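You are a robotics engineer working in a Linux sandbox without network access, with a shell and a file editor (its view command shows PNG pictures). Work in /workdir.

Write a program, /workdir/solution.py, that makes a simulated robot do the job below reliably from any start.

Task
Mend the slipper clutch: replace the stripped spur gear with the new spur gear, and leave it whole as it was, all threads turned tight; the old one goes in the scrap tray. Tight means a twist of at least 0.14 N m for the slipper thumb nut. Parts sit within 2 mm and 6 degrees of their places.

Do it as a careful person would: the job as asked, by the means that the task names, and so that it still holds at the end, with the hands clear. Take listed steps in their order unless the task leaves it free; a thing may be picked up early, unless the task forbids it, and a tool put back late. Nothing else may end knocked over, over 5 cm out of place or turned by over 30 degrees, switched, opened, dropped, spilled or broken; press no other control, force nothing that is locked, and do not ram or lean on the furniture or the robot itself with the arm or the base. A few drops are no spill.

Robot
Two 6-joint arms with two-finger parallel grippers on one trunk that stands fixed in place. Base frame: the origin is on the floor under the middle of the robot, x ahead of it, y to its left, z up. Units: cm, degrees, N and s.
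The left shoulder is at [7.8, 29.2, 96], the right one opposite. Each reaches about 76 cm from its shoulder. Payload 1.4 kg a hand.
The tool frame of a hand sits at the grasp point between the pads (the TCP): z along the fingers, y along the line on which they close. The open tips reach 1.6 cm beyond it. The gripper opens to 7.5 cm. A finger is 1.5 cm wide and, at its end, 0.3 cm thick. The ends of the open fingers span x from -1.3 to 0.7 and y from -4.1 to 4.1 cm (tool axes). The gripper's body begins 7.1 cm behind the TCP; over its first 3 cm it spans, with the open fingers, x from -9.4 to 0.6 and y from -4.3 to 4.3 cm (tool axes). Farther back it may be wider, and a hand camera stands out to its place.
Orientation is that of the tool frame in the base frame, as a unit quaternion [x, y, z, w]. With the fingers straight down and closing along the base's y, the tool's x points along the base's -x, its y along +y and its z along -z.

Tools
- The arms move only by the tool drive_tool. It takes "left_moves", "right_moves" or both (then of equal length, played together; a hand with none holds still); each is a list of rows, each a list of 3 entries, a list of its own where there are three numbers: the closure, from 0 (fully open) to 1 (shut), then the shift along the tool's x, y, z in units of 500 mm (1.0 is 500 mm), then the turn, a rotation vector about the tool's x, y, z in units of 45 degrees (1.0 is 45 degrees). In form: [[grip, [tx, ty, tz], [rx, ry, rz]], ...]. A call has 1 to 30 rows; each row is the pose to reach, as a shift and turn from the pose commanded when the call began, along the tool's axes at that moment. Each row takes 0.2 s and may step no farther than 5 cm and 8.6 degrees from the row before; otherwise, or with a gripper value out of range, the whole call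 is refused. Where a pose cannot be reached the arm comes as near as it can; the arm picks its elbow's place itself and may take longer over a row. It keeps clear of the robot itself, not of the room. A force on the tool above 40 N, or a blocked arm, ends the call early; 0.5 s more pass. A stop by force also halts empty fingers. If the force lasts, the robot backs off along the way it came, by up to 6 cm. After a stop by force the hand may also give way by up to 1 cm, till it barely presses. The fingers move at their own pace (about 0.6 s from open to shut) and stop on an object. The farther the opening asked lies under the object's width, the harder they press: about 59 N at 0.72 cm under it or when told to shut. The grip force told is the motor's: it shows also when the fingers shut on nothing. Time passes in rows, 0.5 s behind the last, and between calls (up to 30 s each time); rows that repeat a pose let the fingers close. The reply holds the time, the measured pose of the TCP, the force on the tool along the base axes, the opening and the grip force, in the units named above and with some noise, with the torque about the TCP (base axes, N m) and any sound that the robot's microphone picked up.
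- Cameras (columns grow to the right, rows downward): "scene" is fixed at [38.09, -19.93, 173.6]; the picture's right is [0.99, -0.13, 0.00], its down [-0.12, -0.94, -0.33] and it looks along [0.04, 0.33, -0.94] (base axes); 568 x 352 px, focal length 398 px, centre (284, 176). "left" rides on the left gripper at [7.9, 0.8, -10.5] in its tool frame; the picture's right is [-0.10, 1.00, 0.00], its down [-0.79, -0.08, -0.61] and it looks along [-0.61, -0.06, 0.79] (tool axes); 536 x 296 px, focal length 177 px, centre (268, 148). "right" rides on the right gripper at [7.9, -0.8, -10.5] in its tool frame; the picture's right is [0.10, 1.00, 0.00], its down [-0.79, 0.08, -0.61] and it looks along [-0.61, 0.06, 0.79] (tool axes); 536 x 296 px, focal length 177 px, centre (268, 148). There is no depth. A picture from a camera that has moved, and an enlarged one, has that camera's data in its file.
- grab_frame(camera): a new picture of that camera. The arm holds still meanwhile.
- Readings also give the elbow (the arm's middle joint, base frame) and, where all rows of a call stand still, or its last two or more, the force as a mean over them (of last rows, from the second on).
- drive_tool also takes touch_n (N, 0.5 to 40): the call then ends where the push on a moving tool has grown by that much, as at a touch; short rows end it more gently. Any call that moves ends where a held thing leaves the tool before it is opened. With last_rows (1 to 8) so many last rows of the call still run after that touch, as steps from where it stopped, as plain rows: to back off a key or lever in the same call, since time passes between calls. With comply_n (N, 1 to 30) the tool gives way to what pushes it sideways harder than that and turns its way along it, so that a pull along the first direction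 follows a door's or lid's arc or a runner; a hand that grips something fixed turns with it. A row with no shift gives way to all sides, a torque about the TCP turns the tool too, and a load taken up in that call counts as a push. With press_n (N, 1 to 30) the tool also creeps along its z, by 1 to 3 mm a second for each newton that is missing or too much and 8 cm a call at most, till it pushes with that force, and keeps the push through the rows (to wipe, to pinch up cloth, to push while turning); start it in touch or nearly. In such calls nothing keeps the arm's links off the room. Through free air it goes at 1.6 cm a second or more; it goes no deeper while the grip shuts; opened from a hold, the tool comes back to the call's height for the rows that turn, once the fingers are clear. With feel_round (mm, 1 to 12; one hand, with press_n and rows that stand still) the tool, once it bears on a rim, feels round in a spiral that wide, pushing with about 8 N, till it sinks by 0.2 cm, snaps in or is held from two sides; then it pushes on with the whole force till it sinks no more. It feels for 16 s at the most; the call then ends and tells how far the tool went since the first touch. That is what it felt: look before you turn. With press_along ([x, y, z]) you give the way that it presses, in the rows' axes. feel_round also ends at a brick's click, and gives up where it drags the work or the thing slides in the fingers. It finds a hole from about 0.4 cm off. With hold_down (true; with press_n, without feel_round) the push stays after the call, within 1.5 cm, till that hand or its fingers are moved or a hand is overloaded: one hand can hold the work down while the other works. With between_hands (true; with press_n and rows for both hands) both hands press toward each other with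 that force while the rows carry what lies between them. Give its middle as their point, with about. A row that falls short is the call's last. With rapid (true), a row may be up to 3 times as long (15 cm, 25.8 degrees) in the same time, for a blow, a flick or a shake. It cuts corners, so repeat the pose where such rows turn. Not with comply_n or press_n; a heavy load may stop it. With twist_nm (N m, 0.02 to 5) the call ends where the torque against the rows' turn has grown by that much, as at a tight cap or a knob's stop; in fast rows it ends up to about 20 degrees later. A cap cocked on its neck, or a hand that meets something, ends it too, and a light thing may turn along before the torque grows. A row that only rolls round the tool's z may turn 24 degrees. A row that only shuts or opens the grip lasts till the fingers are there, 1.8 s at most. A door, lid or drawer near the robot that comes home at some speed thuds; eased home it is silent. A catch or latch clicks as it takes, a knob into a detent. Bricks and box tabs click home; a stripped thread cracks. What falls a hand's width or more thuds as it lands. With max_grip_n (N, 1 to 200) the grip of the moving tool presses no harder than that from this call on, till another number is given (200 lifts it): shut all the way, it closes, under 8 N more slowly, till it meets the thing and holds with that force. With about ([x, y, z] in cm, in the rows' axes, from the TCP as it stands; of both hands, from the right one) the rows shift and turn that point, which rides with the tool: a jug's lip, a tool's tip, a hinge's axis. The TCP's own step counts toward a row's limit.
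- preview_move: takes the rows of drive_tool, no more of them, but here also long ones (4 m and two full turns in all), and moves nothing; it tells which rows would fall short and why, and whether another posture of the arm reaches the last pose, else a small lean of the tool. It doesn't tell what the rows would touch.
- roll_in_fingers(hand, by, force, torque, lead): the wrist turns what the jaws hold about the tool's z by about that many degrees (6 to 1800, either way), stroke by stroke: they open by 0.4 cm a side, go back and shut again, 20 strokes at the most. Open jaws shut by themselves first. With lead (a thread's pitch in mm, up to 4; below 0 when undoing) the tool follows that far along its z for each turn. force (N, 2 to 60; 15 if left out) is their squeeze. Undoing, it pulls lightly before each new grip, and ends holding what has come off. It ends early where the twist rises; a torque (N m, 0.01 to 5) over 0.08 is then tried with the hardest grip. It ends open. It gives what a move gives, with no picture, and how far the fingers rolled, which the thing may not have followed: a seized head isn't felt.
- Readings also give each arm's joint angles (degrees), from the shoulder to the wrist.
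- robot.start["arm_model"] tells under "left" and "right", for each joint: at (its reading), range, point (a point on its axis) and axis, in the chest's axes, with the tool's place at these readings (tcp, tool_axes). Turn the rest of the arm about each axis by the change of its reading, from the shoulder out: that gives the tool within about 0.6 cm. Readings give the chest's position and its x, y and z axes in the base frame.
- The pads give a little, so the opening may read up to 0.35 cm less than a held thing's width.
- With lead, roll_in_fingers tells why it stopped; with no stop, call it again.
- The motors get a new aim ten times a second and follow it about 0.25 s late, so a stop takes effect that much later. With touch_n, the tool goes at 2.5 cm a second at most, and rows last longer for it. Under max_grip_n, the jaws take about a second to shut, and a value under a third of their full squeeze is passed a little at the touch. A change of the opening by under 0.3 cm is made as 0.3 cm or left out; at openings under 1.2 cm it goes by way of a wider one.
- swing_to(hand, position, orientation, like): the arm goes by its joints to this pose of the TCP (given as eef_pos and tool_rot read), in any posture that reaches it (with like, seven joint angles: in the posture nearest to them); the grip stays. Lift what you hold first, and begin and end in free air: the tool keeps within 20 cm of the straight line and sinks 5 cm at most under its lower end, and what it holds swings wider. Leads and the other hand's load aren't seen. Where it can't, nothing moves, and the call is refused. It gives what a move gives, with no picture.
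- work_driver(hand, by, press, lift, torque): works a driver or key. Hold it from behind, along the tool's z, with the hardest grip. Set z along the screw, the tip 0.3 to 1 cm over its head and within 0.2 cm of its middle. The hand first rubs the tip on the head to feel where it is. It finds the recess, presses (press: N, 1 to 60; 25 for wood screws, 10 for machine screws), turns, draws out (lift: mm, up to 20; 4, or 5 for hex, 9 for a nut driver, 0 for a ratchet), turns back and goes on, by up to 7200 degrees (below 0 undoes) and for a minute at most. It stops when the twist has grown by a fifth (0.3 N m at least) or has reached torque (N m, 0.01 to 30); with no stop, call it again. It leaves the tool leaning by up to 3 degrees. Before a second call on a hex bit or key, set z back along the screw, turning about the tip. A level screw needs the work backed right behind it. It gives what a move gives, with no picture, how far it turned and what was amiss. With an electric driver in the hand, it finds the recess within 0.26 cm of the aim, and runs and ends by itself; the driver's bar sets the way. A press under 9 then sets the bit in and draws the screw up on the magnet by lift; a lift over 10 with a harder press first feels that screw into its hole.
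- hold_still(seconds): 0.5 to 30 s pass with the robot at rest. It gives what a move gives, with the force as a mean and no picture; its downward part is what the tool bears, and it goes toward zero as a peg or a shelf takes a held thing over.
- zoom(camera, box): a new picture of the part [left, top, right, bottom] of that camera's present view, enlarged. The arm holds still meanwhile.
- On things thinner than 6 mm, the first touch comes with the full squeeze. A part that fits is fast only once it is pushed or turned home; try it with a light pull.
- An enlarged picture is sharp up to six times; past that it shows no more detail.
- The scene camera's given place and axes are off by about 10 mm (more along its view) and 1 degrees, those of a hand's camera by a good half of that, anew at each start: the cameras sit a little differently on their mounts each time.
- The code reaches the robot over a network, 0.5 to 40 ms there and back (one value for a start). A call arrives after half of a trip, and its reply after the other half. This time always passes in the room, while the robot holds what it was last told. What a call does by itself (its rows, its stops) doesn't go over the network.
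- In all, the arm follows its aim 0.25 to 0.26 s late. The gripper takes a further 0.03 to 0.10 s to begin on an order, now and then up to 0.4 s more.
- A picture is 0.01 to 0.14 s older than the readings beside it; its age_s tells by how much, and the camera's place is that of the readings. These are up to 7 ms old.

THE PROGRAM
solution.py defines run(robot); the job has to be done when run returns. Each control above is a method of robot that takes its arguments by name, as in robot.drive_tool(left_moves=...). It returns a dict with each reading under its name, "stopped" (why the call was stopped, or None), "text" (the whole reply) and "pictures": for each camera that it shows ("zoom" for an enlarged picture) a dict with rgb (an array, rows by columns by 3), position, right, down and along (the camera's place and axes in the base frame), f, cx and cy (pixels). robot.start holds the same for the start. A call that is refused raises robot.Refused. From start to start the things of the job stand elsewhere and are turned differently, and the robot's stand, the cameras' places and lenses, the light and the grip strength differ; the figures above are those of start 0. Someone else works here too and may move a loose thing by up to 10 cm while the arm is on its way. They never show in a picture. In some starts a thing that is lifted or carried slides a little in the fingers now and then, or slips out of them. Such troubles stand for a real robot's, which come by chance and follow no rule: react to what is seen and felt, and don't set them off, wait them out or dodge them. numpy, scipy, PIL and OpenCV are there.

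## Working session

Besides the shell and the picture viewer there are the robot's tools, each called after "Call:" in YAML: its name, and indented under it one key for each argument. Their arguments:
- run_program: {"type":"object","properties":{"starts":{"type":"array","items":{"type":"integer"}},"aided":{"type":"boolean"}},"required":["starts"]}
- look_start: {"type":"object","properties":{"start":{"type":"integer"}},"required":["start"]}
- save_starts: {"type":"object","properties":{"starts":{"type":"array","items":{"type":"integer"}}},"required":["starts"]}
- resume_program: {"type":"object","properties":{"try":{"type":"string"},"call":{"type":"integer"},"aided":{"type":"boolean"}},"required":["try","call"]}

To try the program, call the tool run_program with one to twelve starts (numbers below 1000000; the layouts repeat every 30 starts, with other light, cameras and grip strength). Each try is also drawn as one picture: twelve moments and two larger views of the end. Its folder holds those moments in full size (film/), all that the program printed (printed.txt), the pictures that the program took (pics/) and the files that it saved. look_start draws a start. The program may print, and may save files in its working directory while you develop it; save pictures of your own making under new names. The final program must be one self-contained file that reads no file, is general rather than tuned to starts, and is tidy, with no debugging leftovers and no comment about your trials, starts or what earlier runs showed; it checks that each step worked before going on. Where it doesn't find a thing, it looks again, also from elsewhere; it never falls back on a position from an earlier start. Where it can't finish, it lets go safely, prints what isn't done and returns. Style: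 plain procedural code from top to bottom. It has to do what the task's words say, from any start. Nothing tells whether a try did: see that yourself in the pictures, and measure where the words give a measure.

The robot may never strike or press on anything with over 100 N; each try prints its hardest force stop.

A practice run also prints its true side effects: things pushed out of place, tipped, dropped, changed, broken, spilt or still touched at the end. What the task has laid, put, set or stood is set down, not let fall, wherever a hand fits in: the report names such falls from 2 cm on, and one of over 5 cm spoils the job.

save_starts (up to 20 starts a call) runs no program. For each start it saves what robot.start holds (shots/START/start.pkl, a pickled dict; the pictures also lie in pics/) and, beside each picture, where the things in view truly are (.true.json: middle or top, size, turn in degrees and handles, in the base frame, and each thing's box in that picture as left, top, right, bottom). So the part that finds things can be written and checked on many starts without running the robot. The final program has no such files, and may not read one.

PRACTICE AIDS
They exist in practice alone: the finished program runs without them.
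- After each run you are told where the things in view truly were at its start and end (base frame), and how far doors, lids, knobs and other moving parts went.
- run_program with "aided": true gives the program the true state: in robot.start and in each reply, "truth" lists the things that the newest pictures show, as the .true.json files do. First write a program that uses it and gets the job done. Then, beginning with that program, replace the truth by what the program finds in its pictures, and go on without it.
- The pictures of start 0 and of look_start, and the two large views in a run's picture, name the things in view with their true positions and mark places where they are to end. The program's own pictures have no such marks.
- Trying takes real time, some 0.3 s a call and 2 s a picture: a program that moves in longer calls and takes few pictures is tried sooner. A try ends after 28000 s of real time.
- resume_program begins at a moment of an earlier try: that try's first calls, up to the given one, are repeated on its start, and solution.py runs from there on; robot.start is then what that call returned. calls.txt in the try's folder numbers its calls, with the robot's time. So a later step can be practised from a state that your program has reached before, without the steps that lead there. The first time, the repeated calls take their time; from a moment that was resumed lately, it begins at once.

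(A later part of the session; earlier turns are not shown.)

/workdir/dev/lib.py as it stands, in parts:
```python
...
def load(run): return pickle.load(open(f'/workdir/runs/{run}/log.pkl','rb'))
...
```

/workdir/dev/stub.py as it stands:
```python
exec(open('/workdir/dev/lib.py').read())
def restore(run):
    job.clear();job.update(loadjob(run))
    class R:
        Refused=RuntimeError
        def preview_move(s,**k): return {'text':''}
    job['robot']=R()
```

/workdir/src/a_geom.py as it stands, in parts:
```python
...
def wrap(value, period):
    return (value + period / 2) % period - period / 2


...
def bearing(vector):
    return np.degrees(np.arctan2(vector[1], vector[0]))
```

```bash
cd /workdir && cat > /tmp/t.py <<'EOF'
exec(open('/workdir/dev/stub.py').read())
A=[]
for run in sorted(os.listdir('/workdir/runs')):
    if run[:3] not in('027','031'): continue
    L=load(run)
    idx=[n for n,(nm,k,r) in enumerate(L) if k.get('max_grip_n')==200]
    if len(idx)<2 or idx[-1]<300: continue
    n=idx[-1];hd=lambda r:bearing(Rotation.from_quat(r['left_tool_rot']).as_matrix()[:,1])
    yw=lambda r,nm:[t['yaw'] for t in r['truth'] if nm in t['name'] and 'centre' in t]
    h0=hd(L[n][2]);m=n+1;row=[]
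    while len(L[m][1]['left_moves'])==2 and L[m][1]['left_moves'][0][0]==1:
        row.append((wrap(h0-hd(L[m][2]),360),L[m][2]['left_torque'][2]));m+=1
    A+=row
    print(run,len(row),round(row[-1][0],1),yw(L[n][2],'thumb'),yw(L[m-1][2],'thumb'),yw(L[n][2],'outer'),yw(L[m-1][2],'outer'),L[n][2]['left_gripper_force'])
A=np.array(A)
for a in range(0,40,4):
    s=(A[:,0]>=a)&(A[:,0]<a+4)
    if s.any():print(a,s.sum(),A[s,1].mean().round(3),A[s,1].std().round(3))
EOF
python3 /tmp/t.py
```

```text
027_start0 5 10.6 [-16.0] [-27.0] [-42.0] [-44.0] 58.7
027_start1 7 13.0 [-20.0] [-33.0] [-46.0] [-47.0] 57.3
027_start11 7 11.6 [-20.0] [-31.0] [-92.0] [-93.0] 52.7
027_start12 5 9.7 [-26.0] [-30.0] [-45.0] [-46.0] 55.1
027_start15 6 10.7 [2.0] [-8.0] [-43.0] [-44.0] 57.0
027_start16 5 8.7 [-27.0] [-35.0] [-45.0] [-46.0] 58.2
027_start2 3 5.9 [-10.0] [-15.0] [-48.0] [-49.0] 50.7
027_start5 10 19.6 [-12.0] [-31.0] [-47.0] [-49.0] 58.8
027_start7 4 7.7 [-10.0] [-17.0] [-52.0] [-53.0] 56.5
027_start9 11 22.5 [-25.0] [-40.0] [-49.0] [-52.0] 49.1
031_start14 5 9.2 [4.0] [-5.0] [-46.0] [-47.0] 52.1
031_start17 11 23.6 [16.0] [-7.0] [-44.0] [-46.0] 54.1
031_start19 4 8.1 [-22.0] [-30.0] [-46.0] [-47.0] 59.9
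031_start20 7 16.8 [-13.0] [-29.0] [-46.0] [-48.0] 54.0
031_start23 15 34.6 [-7.0] [-25.0] [-46.0] [-49.0] 50.2
031_start24 10 20.5 [-93.0] [-105.0] [-48.0] [-50.0] 50.9
031_start26 4 7.8 [-27.0] [-34.0] [-46.0] [-48.0] 51.1
031_start27 7 13.5 [-22.0] [-34.0] [-45.0] [-47.0] 53.0
031_start28 7 13.7 [-10.0] [-23.0] [-47.0] [-48.0] 53.3
031_start6 8 16.7 [7.0] [-9.0] [-42.0] [-44.0] 53.8
031_start7 10 14.6 [-12.0] [-25.0] [-46.0] [-49.0] 57.4
0 26 0.232 0.058
4 45 0.266 0.064
8 32 0.301 0.065
12 22 0.292 0.079
16 12 0.315 0.062
20 8 0.322 0.039
24 2 0.255 0.015
28 2 0.295 0.015
32 2 0.33 0.02
```

```bash
cd /workdir && wc -l src/* && cat src/_head.py src/a_geom.py src/b_arm.py
```

```text
    7 src/_head.py
   49 src/a_geom.py
  206 src/b_arm.py
  217 src/c_vision.py
   98 src/d_look.py
  118 src/e_parts.py
  194 src/f_room.py
  289 src/g_find.py
  219 src/h_handle.py
  326 src/i_clutch.py
  120 src/j_run.py
 1843 total
import cv2
import numpy as np
from numpy.linalg import inv, norm
from scipy import ndimage
from scipy.optimize import least_squares
from scipy.spatial.transform import Rotation

# ---------------------------------------------------------------- geometry

def turn(vector):
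    """Rotation matrix of a rotation vector (radians)."""
    return cv2.Rodrigues(np.asarray(vector, float))[0]


def turn_vector(matrix):
    return Rotation.from_matrix(matrix).as_rotvec()


def yaw_matrix(degrees):
    return turn([0, 0, np.radians(degrees)])


def frame(position=(0, 0, 0), rotation=np.eye(3)):
    pose = np.eye(4)
    pose[:3, :3] = rotation
    pose[:3, 3] = position
    return pose


def carry(pose, points):
    """Points of a frame, seen from the frame in which its pose is given."""
    return np.asarray(points, float) @ pose[:3, :3].T + pose[:3, 3]


def nudged(pose, step):
    """A pose shifted by step[:3] and turned about its own origin by step[3:]."""
    return frame(pose[:3, 3] + step[:3], turn(step[3:]) @ pose[:3, :3])


def gap(goal, pose):
    """The step that leads from pose to goal."""
    return np.r_[goal[:3, 3] - pose[:3, 3], turn_vector(goal[:3, :3] @ pose[:3, :3].T)]


def wrap(value, period):
    return (value + period / 2) % period - period / 2


def unit(vectors):
    return vectors / (np.linalg.norm(vectors, axis=-1, keepdims=True) + 1e-12)


def bearing(vector):
    return np.degrees(np.arctan2(vector[1], vector[0]))



# ---------------------------------------------------------------- the arms
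# Poses are true tool poses in the mat frame: origin in the middle of the mat's top, x from the
# gearbox toward the motor, z up. The motors read a little off; the offset is learnt from pictures.

JOINTS = [0, 1, 3, 4, 5, 6]
FRICTION = np.radians([0.3, 0.9, 0.55, 0.62, 0.55, 0.33])
DROOP = np.radians([0, 0.2, 0.05, 0.1, 0, 0])
FULL_OPENING = 7.5
DOUBTS = np.r_[[0.03] * 6, [0.02] * 4, [0.5] * 3, [0.02] * 3, [2.0] * 3, 0.01, 0.01, 0.06]
PLAY = np.radians([0.18, 0.05, 0.05, 0.08, 0.1, 0.1])

job = {}


def call(name, **arguments):
    reply = getattr(job["robot"], name)(**arguments)
    job["readings"].update(reply)
    return reply


def reading(arm, name):
    return np.array(job["readings"][arm["side"] + "_" + name], float)


def finger_gap(arm):
    return float(reading(arm, "gripper_width"))


def read_pose(arm):
    return frame(reading(arm, "eef_pos"), Rotation.from_quat(reading(arm, "tool_rot")).as_matrix())


def read_angles(arm):
    return solve_angles(arm, read_pose(arm), np.radians(reading(arm, "joint angles")[JOINTS]), 0)[0]


def forget_offsets(arm):
    arm.update(offsets=np.zeros(len(DOUBTS) + 6), spread=np.diag(np.r_[DOUBTS, PLAY] ** 2))


def make_arm(side):
    start = job["robot"].start
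    model = start["arm_model"][side]
    chest = frame(start["chest position"], np.array(start["chest axes"], float).T)
    u, _, vt = np.linalg.svd(np.array(model["tool_axes"], float).T)
    arm = {"side": side, "axes": unit(np.array(model["axis"], float)[JOINTS]) @ chest[:3, :3].T,
           "points": carry(chest, np.array(model["point"])[JOINTS]), "zero": np.radians(model["at"])[JOINTS],
           "limits": np.radians(model["range"])[JOINTS].T, "tool": chest @ frame(model["tcp"], u @ vt),
           "opening": FULL_OPENING, "holds": None, "calibrated": False}
    forget_offsets(arm)
    arm["aim"] = read_angles(arm)
    arm["lens"] = make_view(start["pictures"][side])
    arm["eye"] = inv(read_pose(arm)) @ arm["lens"]["claimed"]
    return arm


def forward(arm, angles):
    """The tool pose that the motors read at these joint angles, and its change with each joint."""
    link, axes, points = frame(), [], []
    for axis, point, change in zip(arm["axes"], arm["points"], angles - arm["zero"]):
        axes.append(link[:3, :3] @ axis)
        points.append(carry(link, point))
        rotation = turn(axis * change)
        link = link @ frame(point - rotation @ point, rotation)
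    pose = link @ arm["tool"]
    return pose, np.hstack([np.cross(axes, pose[:3, 3] - points), axes]).T


def offset_terms(pose, slopes):
    """How joint offsets, sag, the hand's seat, the mat's place and joint play shift the tool."""
    terms = np.zeros((6, len(DOUBTS) + 6))
    terms[:, :6] = terms[:, 22:] = slopes
    terms[:, 6:10] = slopes[:, 1:5] * slopes[2, 1:5] / 30
    terms[:3, 10:13] = terms[3:, 13:16] = pose[:3, :3]
    terms[:, 16:22] = np.eye(6)
    terms[:3, 19:22] = np.cross(np.eye(3), pose[:3, 3] - job["mat"][:3, 3]).T
    return terms


def true_pose(arm, angles=None):
    pose, slopes = forward(arm, read_angles(arm) if angles is None else angles)
    return inv(job["mat"]) @ nudged(pose, offset_terms(pose, slopes) @ arm["offsets"])


def learn_offsets(arm, seen):
    """Kalman update of the offsets with a tool pose that a picture gave."""
    pose, slopes = forward(arm, read_angles(arm))
    terms, spread = offset_terms(pose, slopes), arm["spread"]
    spread[22:], spread[:, 22:] = 0, 0
    spread += np.diag(np.r_[0.01 * DOUBTS, PLAY] ** 2)
    arm["offsets"][22:] = 0
    noise = np.diag(np.r_[[0.015] * 3, [0.001] * 3] ** 2)
    gain = spread @ terms.T @ inv(terms @ spread @ terms.T + noise)
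    arm["offsets"] += gain @ (gap(job["mat"] @ seen, pose) - terms @ arm["offsets"])
    arm["spread"] = spread - gain @ terms @ spread


def solve_angles(arm, goal, angles, corrected=1):
    """Joint angles for a pose in the base frame, and whether they reach it."""
    for _ in range(25):
        pose, slopes = forward(arm, angles)
        miss = gap(goal, nudged(pose, offset_terms(pose, slopes) @ arm["offsets"]) if corrected else pose)
        if norm(miss[:3]) + 20 * norm(miss[3:]) < 0.003:
            return angles, True
        step = np.linalg.solve(slopes.T @ slopes + 1e-5 * np.eye(6), slopes.T @ miss)
        angles = angles + step * min(1, 0.4 / np.abs(step).max())
    return angles, False


def joint_room(arm, angles):
    """Degrees left to the nearest joint limit."""
    return np.degrees(min((angles - arm["limits"][0]).min(), (arm["limits"][1] - angles).min()))


def hand_pose(place, heading, tilt):
    """Fingers down and closing level, leaning forward by tilt along this heading."""
    return frame(place, yaw_matrix(heading) @ turn([0, -np.radians(tilt), 0]) @ np.diag([-1.0, 1, -1]))


def row_shares(way, step):
    """How far along a way each row goes, slowly at both ends."""
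    count = int(np.ceil(max(norm(way[:3]) / step, np.degrees(norm(way[3:])) / 5.5, 1)))
    shares = np.array([0.4] + [1.0] * count + [0.4]) if count > 1 else np.ones(2)
    return np.cumsum(shares) / shares.sum()


def between(start, goal, step):
    """Poses on the straight way from start (left out) to goal."""
    way = gap(goal, start)
    return [nudged(start, way * share) for share in row_shares(way, step)]


def joint_path(arm, poses):
    """The present joint angles and those of these poses, or None if one is out of reach."""
    path = [read_angles(arm)]
    for pose in poses:
        angles, reached = solve_angles(arm, job["mat"] @ pose, path[-1])
        if not reached or joint_room(arm, angles) < min(0.7, joint_room(arm, path[0]) - 0.3):
            return None
        path.append(angles)
    return path


def tool_row(arm, step):
    return [1 - arm["opening"] / FULL_OPENING, (step[:3, 3] / 50).tolist(),
            (np.degrees(turn_vector(step[:3, :3])) / 45).tolist()]


def send(arm, aims, **options):
    """Play rows of joint angles as tool rows, in as many calls as it takes. Tells why they were stopped."""
    rows = [arm["aim"]]
    for aim in aims:
        way = gap(forward(arm, aim)[0], forward(arm, rows[-1])[0])
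        # A nearly straight elbow has to move slowly, or the hand swings on after it.
        elbow_step = np.radians(np.interp(np.degrees(min(aim[2], rows[-1][2])), [28, 50], [1, 4.5]))
        parts = int(max(norm(way[:3]) / 4.6, np.degrees(norm(way[3:])) / 8.2, abs(aim[2] - rows[-1][2]) / elbow_step)) + 1
        rows += list(np.linspace(rows[-1], aim, parts + 1)[1:])
    for first in range(1, len(rows), 30):
        origin = inv(forward(arm, arm["aim"])[0])
        moves = [tool_row(arm, origin @ forward(arm, aim)[0]) for aim in rows[first:first + 30]]
        reply = call("drive_tool", **{arm["side"] + "_moves": moves}, **options)
        arm["aim"] = rows[first:first + 30][-1]
        stopped = reply["stopped"] or next((key for key in reply if "out of reach" in key), None)
        if stopped:
            say("STOPPED", stopped) if "torque" not in stopped else None  #D
            arm["aim"] = read_angles(arm)
            return stopped
    return None


def check_stop(arm, stopped):
    """Raise a setback if the held part has left the fingers or the move was cut short."""
    if arm["holds"] and abs(finger_gap(arm) - WIDTHS[arm["holds"][0]]) > 0.4:
        job["missing"], arm["holds"] = arm["holds"][0], None
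        raise RuntimeError("the %s slipped out of the fingers" % job["missing"])
    if stopped:
        raise RuntimeError("the %s arm was stopped: %s" % (arm["side"], stopped))


def drive(arm, path, **options):
    """Go along a path of joint angles, each joint's aim ahead of it by its friction. Tells of a stop by twist."""
    if path is None:
        raise RuntimeError("the %s arm cannot reach where it has to go" % arm["side"])
    lead, aims = np.clip(arm["aim"] + DROOP - path[0], -FRICTION, FRICTION), []
    for before, angles in zip(path, path[1:]):
        lead = np.clip(lead + 30 * (angles - before), -FRICTION, FRICTION)
        aims.append(np.clip(angles + lead - DROOP, arm["limits"][0] + 0.002, arm["limits"][1] - 0.002))
    stopped = send(arm, aims, **options)
    job.setdefault("moves", []).append((arm["side"], path, aims, read_angles(arm), stopped))  #D
    check_stop(arm, None if "twist_nm" in options else stopped)
    return stopped


def move(arm, goal, step=2.5):
    drive(arm, joint_path(arm, between(true_pose(arm), goal, step)))


def relax(arm):
    """Aim at where the joints are, so that none of them is about to slip."""
    check_stop(arm, send(arm, [read_angles(arm) - DROOP]))


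def set_fingers(arm, opening, **options):
    arm["opening"] = float(np.clip(opening, 0, FULL_OPENING))
    send(arm, [arm["aim"]], **options)
```

```bash
cd /workdir && cat src/h_handle.py
```

```text
# ---------------------------------------------------------------- handling the parts

OPENINGS = {"nut": 3.6, "spring": 2.8, "plate": 3.1, "old gear": 6.6, "new gear": 6.7}
GRIP_HEIGHTS = {"nut": 0.18, "spring": 0.35, "plate": 0.45, "old gear": 0.12, "new gear": 0.14}
CARRYING_GRIP = 45


def grip_pose(name, heading, tilt):
    """The tool's pose in a part's frame, with the fingers' lowest corner just over its foot."""
    height = GRIP_HEIGHTS[name] + 0.6 * abs(np.sin(np.radians(tilt)))
    return hand_pose([0, 0, height], heading, tilt) @ frame([0, 0, -1.6])


def strain(arm, pose):
    """How far a tool pose is from the arm's easiest one, in degrees."""
    easiest = hand_pose(pose[:3, 3], outward(arm, pose[:3, 3]) + job["sidestep"], 15)
    step = np.degrees(gap(pose, easiest)[3:])
    return norm(step * [1, 1, 0.5])


def in_sight(arm, tool, point):
    eye = carry(tool, arm["eye"][:3, 3])
    return min(block_distance(np.linspace(point, eye, 25)[2:], block).min() for block in TRANSMISSION + clutch_blocks()) > 0.4


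def grips(arm, name, pose, tilts):
    """Tool poses that grip a part at this pose, the easiest first."""
    ranked = [(strain(arm, tool) + 2 * abs(tilt - tilts[0]), tool) for tilt in tilts for heading in range(0, 360, 10)
              for tool in [pose @ grip_pose(name, heading, tilt)] if strain(arm, tool) < 85]
    return [tool for _, tool in sorted(ranked, key=lambda each: each[0])]


def placings(arm, hold, place, leans=(0,)):
    """Tool poses that bring a held part upright, or nearly, until it or a fingertip rests at this place's level."""
    ranked = []
    body = np.vstack([carry(hold[1], part_points(hold[0])), finger_points(1, WIDTHS[hold[0]]) - [0, 0, 0.1]])
    for lean in leans:
        tool = inv(hold[1])
        tool = frame(rotation=turn(tool[:3, 1] * -np.radians(lean))) @ tool
        for spin in range(0, 360, 10):
            pose = frame(place - [0, 0, carry(tool, body)[:, 2].min()], yaw_matrix(spin)) @ tool
            ranked.append((strain(arm, pose) + 4 * abs(lean), strain(arm, pose), pose))
    return [pose for _, awkward, pose in sorted(ranked, key=lambda each: each[0]) if awkward < 55]


def held_part(arm):
    return true_pose(arm) @ arm["holds"][1]


def between_pads(pose):
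    """Shut fingers centre a round part and set its axis along their pads."""
    axis = unit(pose[:3, 2] * [1, 0, 1])
    return frame(pose[:3, 3] * [1, 0, 1], turn(np.cross(pose[:3, 2], axis)) @ pose[:3, :3])


def close_on(arm, name, pose, others=()):
    """Shut the fingers on a resting part, check its width and note how it sits in the hand."""
    set_fingers(arm, 0, max_grip_n=CARRYING_GRIP)
    say("closed", name, finger_gap(arm), truth(name))  #D
    if abs(finger_gap(arm) - WIDTHS[name]) > 0.3:
        raise RuntimeError("the fingers missed the %s" % name)
    locate(arm)
    view = part_view(arm, name, middle_of(name, pose))
    pose = view["tool"] @ between_pads(inv(view["tool"]) @ pose)
    if lean_of(pose) < 5:
        fit, share = fit_resting(view, name, pose[:3, 3], 25, others)
        say("grip fit", fit[:3, 3] - pose[:3, 3], share)  #D
        if share > 0.36 and norm(fit[:3, 3] - pose[:3, 3]) < 0.45:
            pose = fit
    arm["holds"] = (name, between_pads(inv(view["tool"]) @ pose))


def check_hold(arm):
    """See how the part sits in the fingers now, since it may have slid or tipped."""
    name, hold = arm["holds"]
    view = part_view(arm, name, middle_of(name, held_part(arm)))
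    was = view["tool"] @ hold
    doubt = [0.2, 0.2, 0.2, 0.06, 0.06, 0.3 if name in SPINS else 1e-4]
    pose, share = was, 0
    for tips in ([0], [-8, 8, -17, 17, -27, 27]):
        starts = [start for tip in np.radians(tips)
                  for start in spun(name, nudged(was, np.r_[0, 0, 0, view["tool"][:3, 1] * tip]))]
        if share < 0.5:
            fits = [refine_part(view, name, start, doubt, prior=frame(was[:3, 3], start[:3, :3]))
                    for start in search_part(view, name, starts, 40, level=False)[:3]]
            pose, share = max([(pose, share)] + fits, key=lambda fit: fit[1] + 0.08 * (fit[0] is pose))
    slid = np.cross(middle_of(name, pose) - middle_of(name, was), unit(was[:3, 3] - view["pose"][:3, 3]))
    tipped = np.degrees(norm(np.cross(pose[:3, 2], was[:3, 2])))
    say("hold", name, hold[:3, 3], "slid", round(norm(slid), 3), "tipped", round(tipped, 1), round(share, 2), was[:3, 3], truth(name))  #D
    if share > 0.36 and (norm(slid) > 0.05 or tipped > 5):
        arm["holds"] = (name, between_pads(inv(view["tool"]) @ pose))


def look_again(arm, name):
    """Fit a loose part where it was last seen; tells how far it has moved, or forgets its place."""
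    was = job["lying"].pop(name)
    view = part_view(arm, name, middle_of(name, was))
    pose = fit_loose(view, name, [was] + resting_guesses(view, name, project(view, middle_of(name, was))), 50)
    if pose is None:
        raise RuntimeError("the %s is not where it was" % name)
    job["lying"][name] = pose
    return norm(pose[:3, 3] - was[:3, 3]) + 3 * norm(pose[:3, 2] - was[:3, 2])


def plan_pick(name):
    """A hand, its pose and its opening for a loose part: the left hand and in sight of its camera if it can be."""
    pose = job["lying"][name]
    for arm in (job["left"], job["right"]):
        tools = grips(arm, name, pose, (15, 25, 5, 33, -5))
        sighted = [tool for tool in tools if in_sight(arm, tool, middle_of(name, pose))]
        for choice, opening in ((sighted, OPENINGS[name]), (tools, OPENINGS[name]), (tools, WIDTHS[name] + 0.9)):
            tool = first_usable(arm, choice, [WIDTHS[name], opening], [name], rooms=(0.9, 0.5, 0.2))
            if tool is not None:
                return arm, tool, opening
    raise RuntimeError("no hand can get at the %s" % name)


def pick_up(name):
    """Grip a loose part where it lies now, and lift it."""
    for _ in range(4):
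        if name not in job["lying"]:
            search(name)
        pose = job["lying"][name]
        arm, tool, opening = plan_pick(name)
        take_turn(arm["side"])
        set_fingers(arm, opening)
        travel(arm, raised(tool, 3))
        locate(arm)
        if not in_sight(arm, tool, middle_of(name, pose)) or look_again(arm, name) < 0.6:
            shift = job["lying"][name][:3, 3] - pose[:3, 3]
            approach(arm, frame(shift) @ tool, 1.8, 0.2)
            close_on(arm, name, job["lying"].pop(name))
            rise(arm, 3, 0.8)
            check_hold(arm)
            return arm
    raise RuntimeError("the %s does not stay in one place" % name)


def set_down(arm, tool, opening):
    """Lower the held part until it rests, let go of it and see that it lies there."""
    name, hold = arm["holds"]
    goal = tool @ hold
    travel(arm, raised(tool, 2.2))
    locate(arm)
    check_hold(arm)
    tool = goal @ inv(arm["holds"][1])
    for depth in (0.1, 0.35, 0.6):
        move(arm, raised(tool, -depth), 0.4)
        if held_part(arm)[2, 3] < goal[2, 3] + 0.12:
            break
    place = held_part(arm)[:3, 3]
    job["lying"][name] = frame(place - [0, 0, floor_distance(place)])
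    say("down", name, held_part(arm)[:3, 3], goal[:3, 3], truth(name))  #D
    relax(arm)
    arm["holds"] = None
    set_fingers(arm, opening)
    rise(arm, 3)
    locate(arm)
    look_again(arm, name)


def park(arm):
    """Stand the held part on a free place of the mat that the left hand can take it from."""
    name, left = arm["holds"][0], job["left"]
    places = block_points(np.arange(-19, 15, 1.5), np.arange(-10.5, 11, 1.5), [0])
    radius = SOLIDS[name][0][0]
    room = np.minimum(obstacle_distance(places) - radius, np.min(MAT_HALF - np.abs(places[:, :2]), 1) - radius + 1.5)
    span = norm((carry(job["mat"], places) - left["points"][0])[:, :2], axis=1)
    cost = 3 * np.maximum(4 - room, 0) + 0.5 * np.abs(span - 40) + 0.2 * norm(places - SHAFT, axis=1)
    handy = []
    for number in np.argsort(cost):
        place = places[number]
        easy = frame(place) @ grip_pose(name, outward(left, place), 15)
        if (room[number] > 1.2 and in_sight(left, easy, place) and reaches(left, [easy, raised(easy, 3)])
                and clearance(left, [easy], OPENINGS[name]) > 0.8):
            handy.append(place)
    for leans in ([0], [-10, 10], [-20, 20], [-30, 30]):
        for place in handy[:8] + handy[8::4]:
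            tools = placings(arm, arm["holds"], place, leans)[:8]
            tool = first_usable(arm, tools, [WIDTHS[name], OPENINGS[name]], held=arm["holds"], rooms=[0.8])
            if tool is not None:
                set_down(arm, tool, OPENINGS[name])
                return
    raise RuntimeError("no free place for the %s" % name)


def tray_placing(arm, hold):
    middle = job["tray"][:3, 3] + [0, 0, TRAY_FLOOR]
    nearer = middle - yaw_matrix(outward(arm, middle))[:, 0] * 1.0
    for leans in ((0,), (5, 10), (15, 20)):
        tools = [tool for place in (middle, nearer) for tool in placings(arm, hold, place, leans)]
        tool = first_usable(arm, tools, [WIDTHS[hold[0]], 6.2], held=hold, rooms=(0.7, 0.35), lift=3.5)
        if tool is not None:
            return tool
    return None


def in_tray(pose):
    return np.all(np.abs(carry(inv(job["tray"]), pose[:3, 3])[:2]) < TRAY_HALF - 2.2)


def put_in_tray(arm):
    """Lay the held gear in the tray, or on the mat for the other hand if this one does not reach."""
    name = arm["holds"][0]
    for _ in range(3):
        tool, was = tray_placing(arm, arm["holds"]), job["tray"]
        if tool is None:
            park(arm)
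            return
        travel(arm, raised(tool, 3.5))
        locate(arm)
        if not find_tray(wide_view(arm)):
            search("tray")
        shift = job["tray"][:3, 3] - was[:3, 3]
        if norm(shift) < 1:
            set_down(arm, frame(shift) @ tool, 6.2)
            return
    raise RuntimeError("the tray does not stay in one place")
```

```bash
cd /workdir && cat src/i_clutch.py
```

```text
# ---------------------------------------------------------------- work on the shaft
# job["stack"] holds the parts on the shaft, from below, with their heights; job["shaft"] is the foot of its axis.

SEATING_TWIST, LEAST_TWIST, AIMED_TWIST = 0.17, 0.2, 0.26
SPINNING_GRIP, FULL_GRIP = 24, 200
DEGREES_PER_CM = 3600
WRIST = np.array([0, 0, 0, 1, 1, 0])


def seat(name):
    """The pose of a part on the shaft: where it is, or else where it comes to rest."""
    return frame(job["shaft"] + [0, 0, job["stack"].get(name, LOOSE_NUT_SEAT if name == "nut" else SEATS[name])])


def stacked(without=None):
    return [("shaft", frame(job["shaft"]))] + [(name, seat(name)) for name in job["stack"] if name != without]


def shaft_view(arm, height):
    locate(arm)
    distance = norm(job["shaft"] + [0, 0, height] - carry(true_pose(arm), arm["eye"][:3, 3]))
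    return close_view(arm, job["shaft"] + [0, 0, height], np.clip(distance / 4.2, 2, 6))


def fit_on_shaft(arm, view, name, height):
    """Where the shaft, or a part that is taken to be at this height on it, shows in a view, or None."""
    others = [thing for thing in stacked() if thing[0] != name] + ([(arm["holds"][0], held_part(arm))] if arm["holds"] else [])
    pose, share = fit_resting(view, name, job["shaft"] + [0, 0, height], 40, others)
    say("on shaft", name, pose[:3, 3], round(share, 2), truth(name))  #D
    return pose[:3, 3] if share > 0.33 else None


def find_shaft(arm, view, doubted=None):
    """Measure where the shaft stands, by itself or by a wide part that is known to be on it."""
    for name in ("plate", "new gear", "old gear", "shaft"):
        if name == "shaft" or name in job["stack"] and name != doubted:
            place = fit_on_shaft(arm, view, name, job["stack"].get(name, 0))
            if place is not None and norm(place[:2] - job["shaft"][:2]) < 1.5:
                job["shaft"] = place * [1, 1, 0]
                return
    raise RuntimeError("the shaft is not where it was")


def check_stack(arm, name):
    """Look whether, and how high, a part sits on the shaft. Notes its height and returns it, or None."""
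    view, expected = shaft_view(arm, 8.8), seat(name)[2, 3]
    job["stack"][name] = expected
    find_shaft(arm, view, name)
    eye = view["pose"][:3, 3]
    for height in (expected, SEATS[name], THREAD_FOOT):
        place = fit_on_shaft(arm, view, name, height)
        if place is not None:
            sight = place - eye
            place = eye + sight * np.dot((job["shaft"] - eye)[:2], sight[:2]) / np.dot(sight[:2], sight[:2])
            say("height", name, round(place[2] - expected, 2), round(norm((place - job["shaft"])[:2]), 2))  #D
            if norm((place - job["shaft"])[:2]) < 0.2 and abs(place[2] - height) < 0.5:
                job["stack"][name] = next(level for level in (height, SEATS[name], place[2]) if abs(level - place[2]) < 0.2)
                return job["stack"][name]
    del job["stack"][name]
    job["missing"] = name
    return None


def over_shaft(tool):
    """A tool pose at the shaft, raised until the fingertips are well over its end."""
    return raised(tool, SHAFT_TIP + 1.8 - carry(tool, [0, 0, 1.6])[2])


def shaft_grip(arm, name, tilts):
    tools = grips(arm, name, seat(name), tilts)
    tool = first_usable(arm, tools, [WIDTHS[name], OPENINGS[name]], ["clutch"], lift=SHAFT_TIP + 1.8 - SEATS[name])
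    if tool is None:
        raise RuntimeError("the left hand cannot get at the %s" % name)
    return inv(seat(name)) @ tool


def take_off(name, tilts=(15, 22, 30)):
    """Lift the topmost part off the shaft."""
    arm = take_turn("left")
    grip = shaft_grip(arm, name, tilts)
    set_fingers(arm, OPENINGS[name])
    travel(arm, over_shaft(seat(name) @ grip))
    if check_stack(arm, name) is None:
        raise RuntimeError("the %s is not on the shaft" % name)
    approach(arm, seat(name) @ grip, 1.5, 0.2)
    close_on(arm, name, seat(name), stacked(name))
    rise(arm, SHAFT_TIP + 1.2 - held_part(arm)[2, 3], 0.6)
    del job["stack"][name]
    check_hold(arm)
    return arm


def lowering_angles(arm, goal):
    """Joint angles that bring the held part's foot to this point by the shoulder and the wrist alone."""
    angles, foot, moving = read_angles(arm), arm["holds"][1][:3, 3], [1, 3, 4]
    for _ in range(3):
        here = carry(true_pose(arm, angles), foot)
        slopes = [(carry(true_pose(arm, angles + 1e-3 * axis), foot) - here) / 1e-3 for axis in np.eye(6)[moving]]
        angles[moving] += np.linalg.solve(np.transpose(slopes), goal - here)
    return angles


def line_up(arm, goal):
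    """Trim the wrist, run-up by run-up, until the shoulder alone will lower the held part onto this point."""
    lead, seen = FRICTION.copy(), False
    for _ in range(20):
        wanted = lowering_angles(arm, goal)
        off = WRIST * np.abs(wanted - read_angles(arm)) > 0.0032
        say("line", (wanted - read_angles(arm))[3:5] * 18, seen)  #D
        if off.any():
            aim = np.where(off, wanted + lead - DROOP, arm["aim"])
            back = aim - off * (2 * FRICTION + 0.016)
            check_stop(arm, send(arm, [back, back, aim, aim]))
            lead += 0.3 * off * (wanted - read_angles(arm))
        elif seen:
            return True
        else:
            locate(arm)
        seen = not off.any()
    return False


def plunge(arm, goal, depth):
    """Lower the held part by the shoulder alone; no other joint can then slip and lead it astray."""
    resting = np.where(WRIST, read_angles(arm) - DROOP, arm["aim"])
    low = resting.copy()
    low[1] = lowering_angles(arm, goal - [0, 0, depth])[1] + FRICTION[1] - DROOP[1]
    check_stop(arm, send(arm, np.linspace(resting, low, 6)))


def rub(arm, goal):
    """Circle the wrist a little, so that a bore that rests on the shaft's rim finds its way."""
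    middle, turns = np.where(WRIST, lowering_angles(arm, goal) - DROOP, arm["aim"]), np.arange(24) / 8
    aims = [middle + (FRICTION + 0.004 * (turn_ + 0.5)) * [0, 0, 0, np.cos(2 * np.pi * turn_), np.sin(2 * np.pi * turn_), 0]
            for turn_ in turns]
    check_stop(arm, send(arm, aims + [middle]))


def has_entered(arm):
    name = arm["holds"][0]
    locate(arm)
    check_hold(arm)
    say("plunge", held_part(arm)[:3, 3] - job["shaft"] - [0, 0, SHAFT_TIP], reading(arm, "wrist_force"), truth(name))  #D
    return held_part(arm)[2, 3] < SHAFT_TIP - min(0.3, 0.55 * (SHAFT_TIP - seat(name)[2, 3]))


def slide_down(arm, tool):
    """Lower the held part along the shaft to this tool pose, rubbing it loose if it catches on the way."""
    name = arm["holds"][0]
    job["stack"][name] = seat(name)[2, 3]
    for depth, slack in ((0.15, 0.12), (0.3, 0.12), (0.4, 0.3), (0.5, 0.3)):
        if true_pose(arm)[2, 3] > tool[2, 3] + slack:
            if depth > 0.3:
                locate(arm)
                rub(arm, job["shaft"] + [0, 0, held_part(arm)[2, 3]])
                say("unjam", held_part(arm)[:3, 3], truth(name))  #D
            move(arm, raised(tool, -depth), 0.4)
    relax(arm)


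def shaft_placing(arm):
    """How the held part is best turned on the shaft, or None if it sits too badly in the hand."""
    name, hold = arm["holds"]
    tool = first_usable(arm, placings(arm, arm["holds"], seat(name)[:3, 3]), [WIDTHS[name], OPENINGS[name]],
                        ["clutch"], lift=SHAFT_TIP + 2.6 - SEATS[name])
    return None if tool is None else (tool @ hold)[:3, :3]


def put_on(arm):
    """Bring the held part's bore over the shaft's end and slide it down to its seat; the fingers keep hold."""
    name = arm["holds"][0]

    def tool_at(height):
        return frame(job["shaft"] + [0, 0, height], upright) @ inv(arm["holds"][1])

    for _ in range(6):
        upright, hold = shaft_placing(arm), arm["holds"][1]
        if upright is None:
            park(arm)
            raise RuntimeError("the %s needs a better grip" % name)
        travel(arm, tool_at(SHAFT_TIP + 2.6))
        view = shaft_view(arm, 9.5)
        check_hold(arm)
        find_shaft(arm, view)
        if norm(gap(arm["holds"][1], hold)[3:]) > 0.1 and lean_of(held_part(arm)) > 5:
            continue
        move(arm, tool_at(SHAFT_TIP + 0.55), 0.45)
        relax(arm)
        locate(arm)
        mouth = job["shaft"] + yaw_matrix(outward(arm, job["shaft"])) @ [-0.02, 0, SHAFT_TIP - 0.05]
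        if not line_up(arm, mouth):
            continue
        plunge(arm, mouth, 0.7)
        entered = has_entered(arm)
        if not entered:
            rub(arm, mouth)
        if entered or has_entered(arm):
            slide_down(arm, tool_at(seat(name)[2, 3]))
            say("seated", name, held_part(arm)[:3, 3], truth(name), truth("trans"))  #D
            return
        rise(arm, 1.5, 0.6)
    raise RuntimeError("the %s does not go on the shaft" % name)


# ---------------------------------------------------------------- turning the nut

def plan_strokes(arm):
    """The headings between which the hand can swing about the shaft, and its tilt."""
    middle = outward(arm, job["shaft"])
    for half, tilt in ((72, 15), (72, 20), (60, 15), (60, 22), (48, 25), (36, 25)):
        tools = [seat("nut") @ grip_pose("nut", middle + swing, tilt) for swing in np.linspace(-half, half, 7)]
        way = tools + [over_shaft(tools[0]), over_shaft(tools[-1])]
        if reaches(arm, way) and clearance(arm, way, OPENINGS["nut"], ["clutch"]) > 0.8 and body_allows(arm, tools):
            return middle - half, middle + half, tilt
    raise RuntimeError("the left hand cannot swing about the nut")


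def heading_of(arm):
    return wrap(bearing(true_pose(arm)[:, 1]) - 90, 360)


def swing(arm, centre, end, tilt, step=7.5, **options):
    """Swing the hand about the nut's axis to this heading, shifting to this centre on the way."""
    start, begin = true_pose(arm), heading_of(arm)
    offset = start[:3, 3] - (frame(centre) @ grip_pose("nut", begin, tilt))[:3, 3]
    shares = np.cumsum([0.5] + [1] * int(abs(end - begin) / step) + [0.5])
    poses = [frame(centre + offset * (1 - share)) @ grip_pose("nut", begin + share * (end - begin), tilt)
             for share in shares / shares[-1]]
    stopped = drive(arm, joint_path(arm, poses), **options)
    return heading_of(arm) - begin, stopped


def nut_centre(arm, tilt):
    """The point of the nut's axis about which the hand now stands."""
    return true_pose(arm)[:3, 3] - grip_pose("nut", heading_of(arm), tilt)[:3, 3]


def swing_back(arm, height, end, tilt, trim):
    """Swing the open fingers back for the next stroke; the trim learns by how much they miss."""
    centre = job["shaft"] + [0, 0, height]
    set_fingers(arm, OPENINGS["nut"])
    swing(arm, centre + trim, end, tilt)
    miss = centre - nut_centre(arm, tilt)
    trim[:] = np.clip(trim + 0.6 * miss, -0.6, 0.6)
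    say("back", miss, truth("nut"), truth("trans"))  #D


def grip_nut(arm, force):
    set_fingers(arm, 0, max_grip_n=force)
    if abs(finger_gap(arm) - WIDTHS["nut"]) > 0.3:
        raise RuntimeError("the fingers missed the nut")


def stroke(arm, end, tilt, press, **options):
    """Turn the gripped nut to this heading, following its thread."""
    height = nut_centre(arm, tilt)[2] + (end - heading_of(arm)) / DEGREES_PER_CM - press
    return swing(arm, job["shaft"] + [0, 0, height], end, tilt, **options)


def come_to_nut(arm, heading, tilt):
    grip = grip_pose("nut", heading, tilt)
    set_fingers(arm, OPENINGS["nut"])
    travel(arm, over_shaft(seat("nut") @ grip))
    if check_stack(arm, "nut") is None:
        raise RuntimeError("the nut is not on the shaft")
    approach(arm, raised(seat("nut") @ grip, -0.1), 1.5, 0.25)


def undo_nut():
    """Turn the nut anticlockwise, stroke by stroke, until it sits loose on the shaft's end."""
    arm = take_turn("left")
    first, last, tilt = plan_strokes(arm)
    come_to_nut(arm, first, tilt)
    trim, height, force = np.zeros(3), job["stack"]["nut"], FULL_GRIP
    free = LOOSE_NUT_SEAT + (0.06 if height == SEATS["nut"] else 0.2)
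    while height < free:
        grip_nut(arm, force)
        height, force = height + stroke(arm, last, tilt, 0.05)[0] / DEGREES_PER_CM, SPINNING_GRIP
        job["stack"]["nut"] = min(height, LOOSE_NUT_SEAT)
        swing_back(arm, job["stack"]["nut"] - 0.15, first if height < free else (first + last) / 2, tilt, trim)
    move(arm, over_shaft(true_pose(arm)), 1.0)
    if check_stack(arm, "nut") != LOOSE_NUT_SEAT:
        raise RuntimeError("the nut has not come up to the shaft's end")


def tighten(arm, end, tilt, idle):
    """Turn the gripped nut on in small steps while its twist grows. Returns the highest twist that was felt."""
    twists, highest = [0.0], 0.0
    while highest < AIMED_TWIST and np.mean(twists[-2:]) > highest - 0.1 and heading_of(arm) > end + 4 and len(twists) < 50:
        stroke(arm, heading_of(arm) - 4, tilt, 0.05)
        twists.append(reading(arm, "torque")[2] - idle)
        highest = max(highest, np.mean(twists[-2:]))
    say("tighten", round(idle, 2), np.array(twists), truth("nut"), truth("trans"))  #D
    return highest


def screw_down(arm):
    """Turn the nut clockwise until it bears on the spring, then tighten it to a measured twist."""
    first, last, tilt = plan_strokes(arm)
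    if not arm["holds"]:
        come_to_nut(arm, last, tilt)
    arm["holds"] = None
    trim, idles, bears, twist = np.zeros(3), [0.06], False, 0
    turned = DEGREES_PER_CM * (LOOSE_NUT_SEAT - job["stack"]["nut"])
    for _ in range(int(3600 / (last - first))):
        if bears:
            grip_nut(arm, FULL_GRIP)
            twist = tighten(arm, first, tilt, np.median(idles))
            bears = twist > LEAST_TWIST / 2
            if twist > LEAST_TWIST:
                break
        else:
            grip_nut(arm, SPINNING_GRIP if turned < 1500 else CARRYING_GRIP)
            angle, stopped = stroke(arm, first, tilt, 0.2 if turned < 700 else 0.05, twist_nm=SEATING_TWIST)
            say("stroke", round(turned - angle), bool(stopped), reading(arm, "torque")[2], truth("nut"))  #D
            turned, bears = turned - angle, stopped or turned > 2600
            idles += [] if stopped else [reading(arm, "torque")[2]]
        job["stack"]["nut"] = max(LOOSE_NUT_SEAT - turned / DEGREES_PER_CM, SEATS["nut"])
        swing_back(arm, job["stack"]["nut"] - 0.1, last, tilt, trim)
    set_fingers(arm, OPENINGS["nut"])
    move(arm, over_shaft(true_pose(arm)), 1.0)
    job["stack"]["nut"] = SEATS["nut"]
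    if check_stack(arm, "nut") != SEATS["nut"] or twist <= LEAST_TWIST:
        raise RuntimeError("the nut is not tight on its seat")
    print("The nut holds against a twist of %.2f N m." % twist)
```

```bash
cd /workdir && cat src/j_run.py src/e_parts.py
```

```text
# ---------------------------------------------------------------- the job

def holder(name):
    return next((job[side] for side in ("left", "right") if job[side]["holds"] and job[side]["holds"][0] == name), None)


def look_for_missing():
    """A part that slipped out of the fingers, or is not found on the table, may be on the shaft."""
    name = job["missing"]
    if name in SEATS and all(SEATS[other] < SEATS[name] for other in job["stack"] if other != name):
        arm = take_turn("left")
        travel(arm, over_shaft(seat(name) @ shaft_grip(arm, name, (15, 22, 30))))
        check_stack(arm, name)
    job["missing"] = None


def remove(name):
    """Take a part off the shaft and stand it on the mat."""
    if name == "nut" and seat(name)[2, 3] < LOOSE_NUT_SEAT:
        undo_nut()
    if name in job["stack"] and not holder(name):
        take_off(name)
    if holder(name):
        park(holder(name))
    elif name not in job["lying"]:
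        search(name)


def scrap(name):
    """Take the stripped gear off the shaft and lay it in the tray."""
    for _ in range(3):
        if name in job["stack"] and not holder(name):
            left = job["left"]
            tilts = [tilt for tilt in (15, 22, 30)
                     if any(reaches(left, [tool]) for tool in placings(left, (name, inv(grip_pose(name, 0, tilt))), job["tray"][:3, 3] + [0, 0, 3.5])[:8])]
            take_off(name, (tilts + [30])[:1] + [22, 15])
        put_in_tray(holder(name) or pick_up(name))
        if in_tray(job["lying"][name]):
            return
    raise RuntimeError("the %s is not in the tray" % name)


def fit(name):
    """Put a part on the shaft; the nut is screwed tight."""
    arm = job["left"]
    if name != "nut" and seat(name)[2, 3] != SEATS[name]:
        take_off(name)
    if name not in job["stack"]:
        if (holder(name) or pick_up(name)) is not arm:
            park(job["right"])
            pick_up(name)
        put_on(arm)
    if name == "nut":
        screw_down(arm)
        return
    arm["holds"] = None
    set_fingers(arm, OPENINGS[name])
    move(arm, over_shaft(true_pose(arm)), 0.8)
    if check_stack(arm, name) != SEATS[name]:
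        raise RuntimeError("the %s is not on its seat" % name)


STEPS = [(survey, None, "find the transmission and the new gear"),
         (remove, "nut", "take off the thumb nut"), (remove, "spring", "take off the spring"),
         (remove, "plate", "take off the outer plate"), (scrap, "old gear", "put the stripped gear in the scrap tray"),
         (fit, "new gear", "put on the new gear"), (fit, "plate", "put the outer plate back"),
         (fit, "spring", "put the spring back"), (fit, "nut", "screw the thumb nut tight")]


def back_off():
    """After a setback: open empty fingers and rise clear of the work."""
    arm = job[job["working"]]
    if not arm["holds"] and arm["opening"] == 0:
        set_fingers(arm, max(finger_gap(arm) + 1.5, 3.6))
    tool = true_pose(arm)
    at_shaft = norm((carry(tool, [0, 0, 1.6]) - job["shaft"])[:2]) < 3
    height = SHAFT_TIP + 3.5 - tool[2, 3] if at_shaft else 5.5 - tool[2, 3]
    if height > 0.5:
        rise(arm, height, 0.8)
    if arm["holds"]:
        job["stack"].pop(arm["holds"][0], None)


def persist(step, name):
    """Do a step, going at it again after each setback, then also from other sides. Tells whether it got done."""
    for attempt, sidestep in enumerate((0, 0, 25, -25, 0, 40, -40)):
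        job["sidestep"] = sidestep
        try:
            if attempt:
                back_off()
                look_for_missing()
            step(name)
            return True
        except (RuntimeError, job["robot"].Refused) as setback:
            print("Setback:", setback)
            say("SETBACK", setback, truth(name or "tray"))  #D
    return False


def clear_hands(_):
    """Stand down whatever is still held, and take the working arm away."""
    arm = job[job["working"]]
    back_off()
    if arm["holds"]:
        park(arm)
    travel(arm, rest_pose(arm))


def run(robot):
    job.update({"robot": robot, "readings": dict(robot.start), "mat": frame([0, 0, MAT_HEIGHT]), "lying": {},
                "shaft": SHAFT, "stack": {name: SEATS[name] for name in ("old gear", "plate", "spring", "nut")},
                "working": "left", "missing": None})
    job.update(left=make_arm("left"), right=make_arm("right"))
    for number, (step, name, words) in enumerate(STEPS):
        say("=====", words)  #D
        if not persist(step, name):
            print("Not done:", "; ".join(words for _, _, words in STEPS[number:]))
            break
    persist(clear_hands, None)

# ---------------------------------------------------------------- the parts and their outlines
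# A part's frame has its origin in the middle of its foot. Solids are (radius, bottom, top).

SOLIDS = {"nut": [(1.02, 0, 1.1)], "spring": [(0.55, 0, 1.3)], "plate": [(1.69, 0, 0.33), (0.89, 0.33, 1.14)],
          "old gear": [(2.59, 0, 0.81)], "new gear": [(2.59, 0, 0.81)],
          "shaft": [(1.7, 6.4, 6.5), (0.295, 6.5, 10.64), (0.225, 10.64, 10.71)]}
BORES = {"nut": 0.32, "plate": 0.35, "old gear": 0.315, "new gear": 0.315}
SPINS = {"spring": np.arange(0, 360, 30), "old gear": np.arange(0, 6.6, 1.67), "new gear": np.arange(0, 6.6, 1.67)}
TEETH, TOOTH_TIP = 54, 2.8
WIDTHS = {"nut": 2.0, "spring": 1.04, "plate": 1.72, "old gear": 5.2, "new gear": 5.2}
SEATS = {"old gear": 6.5, "new gear": 6.5, "plate": 7.3, "spring": 8.45, "nut": 9.75}
LOOSE_NUT_SEAT, THREAD_FOOT = 10.37, 9.17


def solid_outline(radius, bottom, top, eye, toothed=False):
    if toothed:
        tips, roots = ring_outline(TOOTH_TIP, top, TEETH), ring_outline(radius, top, TEETH)
        flanks = [[part @ yaw_matrix(side * 80 / TEETH) for part in
                   (ring_outline((radius + TOOTH_TIP) / 2, top, TEETH)[0],
                    unit(ring_outline(1, 0, TEETH)[0]) @ yaw_matrix(-20 * side))] for side in (-1, 1)]
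        return joined([tips, [part @ yaw_matrix(180 / TEETH) for part in roots]] + flanks)
    count = int(24 + 30 * radius)
    edges = [ring_outline(radius, top, count), ring_outline(radius, bottom, count)]
    for side in (-1, 1):
        edge = yaw_matrix(bearing(eye) + side * np.degrees(np.arccos(min(1, radius / norm(eye[:2])))))[:, 0] * radius
        edges.append(line_outline(edge + [0, 0, bottom], edge + [0, 0, top], int(10 * (top - bottom)) + 1))
    return joined(edges)


def coil_outline(eye):
    radius, wire = 0.455, 0.087
    turns = np.linspace(0, 4, 120)
    line = np.c_[radius * np.cos(2 * np.pi * turns), radius * np.sin(2 * np.pi * turns),
                 np.interp(turns, [0, 1, 3, 4], [0.08, 0.255, 1.045, 1.22])]
    tangents = unit(np.gradient(line, axis=0))
    across = wire * unit(np.cross(tangents, eye - line))
    points, twice = np.vstack([line + across, line - across]), np.vstack([tangents, tangents])
    rays, offsets = unit(eye - points)[:, None], line[None] - points[:, None]
    ahead = np.sum(offsets * rays, 2)
    free = ~np.any((ahead > 2 * wire) & (np.sum(offsets ** 2, 2) - ahead ** 2 < (0.9 * wire) ** 2), 1)
    return points[free], twice[free]


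def part_outline(name, eye):
    if name == "spring":
        return coil_outline(eye)
    edges = [solid_outline(*solid, eye, "gear" in name) for solid in SOLIDS[name]]
    if name in BORES:
        edges.append(ring_outline(BORES[name], SOLIDS[name][-1][2], 36))
    return joined(edges)


def hidden(view, points, things):
    """Which points lie behind the fingers or behind the solids of these (name, pose) things."""
    steps = np.r_[0.05:1:0.05, 1:8:0.12]
    ways = points[:, None] + steps[:, None] * unit(view["pose"][:3, 3] - points)[:, None]
    x, y, z = np.moveaxis(carry(inv(view["tool"]), ways), -1, 0)
    y = np.abs(y) - 0.5165 * view["opening"]
    inside = (z < 1.65) & (x < 0.67) & (x > 0.9 * z - 2.1) & (y > -0.12) & (y < 0.55 - 0.19 * z)
    for name, pose in things:
        local = carry(inv(pose), ways)
        for radius, bottom, top in SOLIDS[name]:
            inside |= ((np.hypot(local[..., 0], local[..., 1]) < radius - 0.02)
                       & (local[..., 2] > bottom + 0.005) & (local[..., 2] < top - 0.005))
    return inside.any(1)


def seen_outline(view, name, pose, others=()):
    """The edges of a part at this pose that the view can see, in the part's frame."""
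    points, tangents = part_outline(name, carry(inv(pose), view["pose"][:3, 3]))
    things = list(others) + ([] if name == "spring" else [(name, pose)])
    free = ~hidden(view, carry(pose, points), things) & in_picture(view, project(view, carry(pose, points)), -20)
    return points[free], tangents[free]


def drawn(view, outline, pose):
    return outline_pixels(view, (carry(pose, outline[0]), outline[1] @ pose[:3, :3].T))


def refine_part(view, name, pose, doubt, others=(), prior=None, reaches=(5, 3, 2, 2)):
    """Fit a part's pose to the edges near it. Returns it, and the share of its outline that was found."""
    outline = seen_outline(view, name, pose, others)
    if len(outline[0]) < 25:
        return pose, 0.0
    centre = np.zeros(6) if prior is None else gap(prior, pose) * [1, 1, 1, 1, 1, 0]
    step, share = fit_outline([view], lambda _, numbers: drawn(view, outline, nudged(pose, numbers)),
                              np.zeros(6), doubt, reaches, centre)
    return nudged(pose, step), share


def search_part(view, name, poses, reach, others=(), level=True):
    """Shift each of these poses across the view to where it fits best; the best come first."""
    found = []
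    for pose in poses:
        outline = seen_outline(view, name, pose, others)
        if len(outline[0]) < 25:
            continue
        shift, score = best_shift(edge_map(view, *drawn(view, outline, pose), reach))
        top = carry(pose, [0, 0, SOLIDS[name][-1][2]])
        if level:
            moved = on_level(view, project(view, top) + shift, top[2]) - top
        else:
            moved = view["pose"][:3, :2] @ shift * carry(inv(view["pose"]), top)[2] / view["f"]
        found.append((score, frame(moved) @ pose))
    return [pose for _, pose in sorted(found, key=lambda each: -each[0])]


def spun(name, pose):
    return [pose @ frame(rotation=yaw_matrix(spin)) for spin in SPINS.get(name, [0])]


def fit_resting(view, name, place, reach=40, others=()):
    """The pose of an upright part that stands at about this place."""
    doubt = [1, 1, 0.003, 0.0005, 0.0005, 0.3 if name in SPINS else 1e-4]
    fits = [refine_part(view, name, pose, doubt, others)
            for pose in search_part(view, name, spun(name, frame(place)), reach, others)[:2]]
    return max(fits, key=lambda fit: fit[1], default=(frame(place), 0.0))
```

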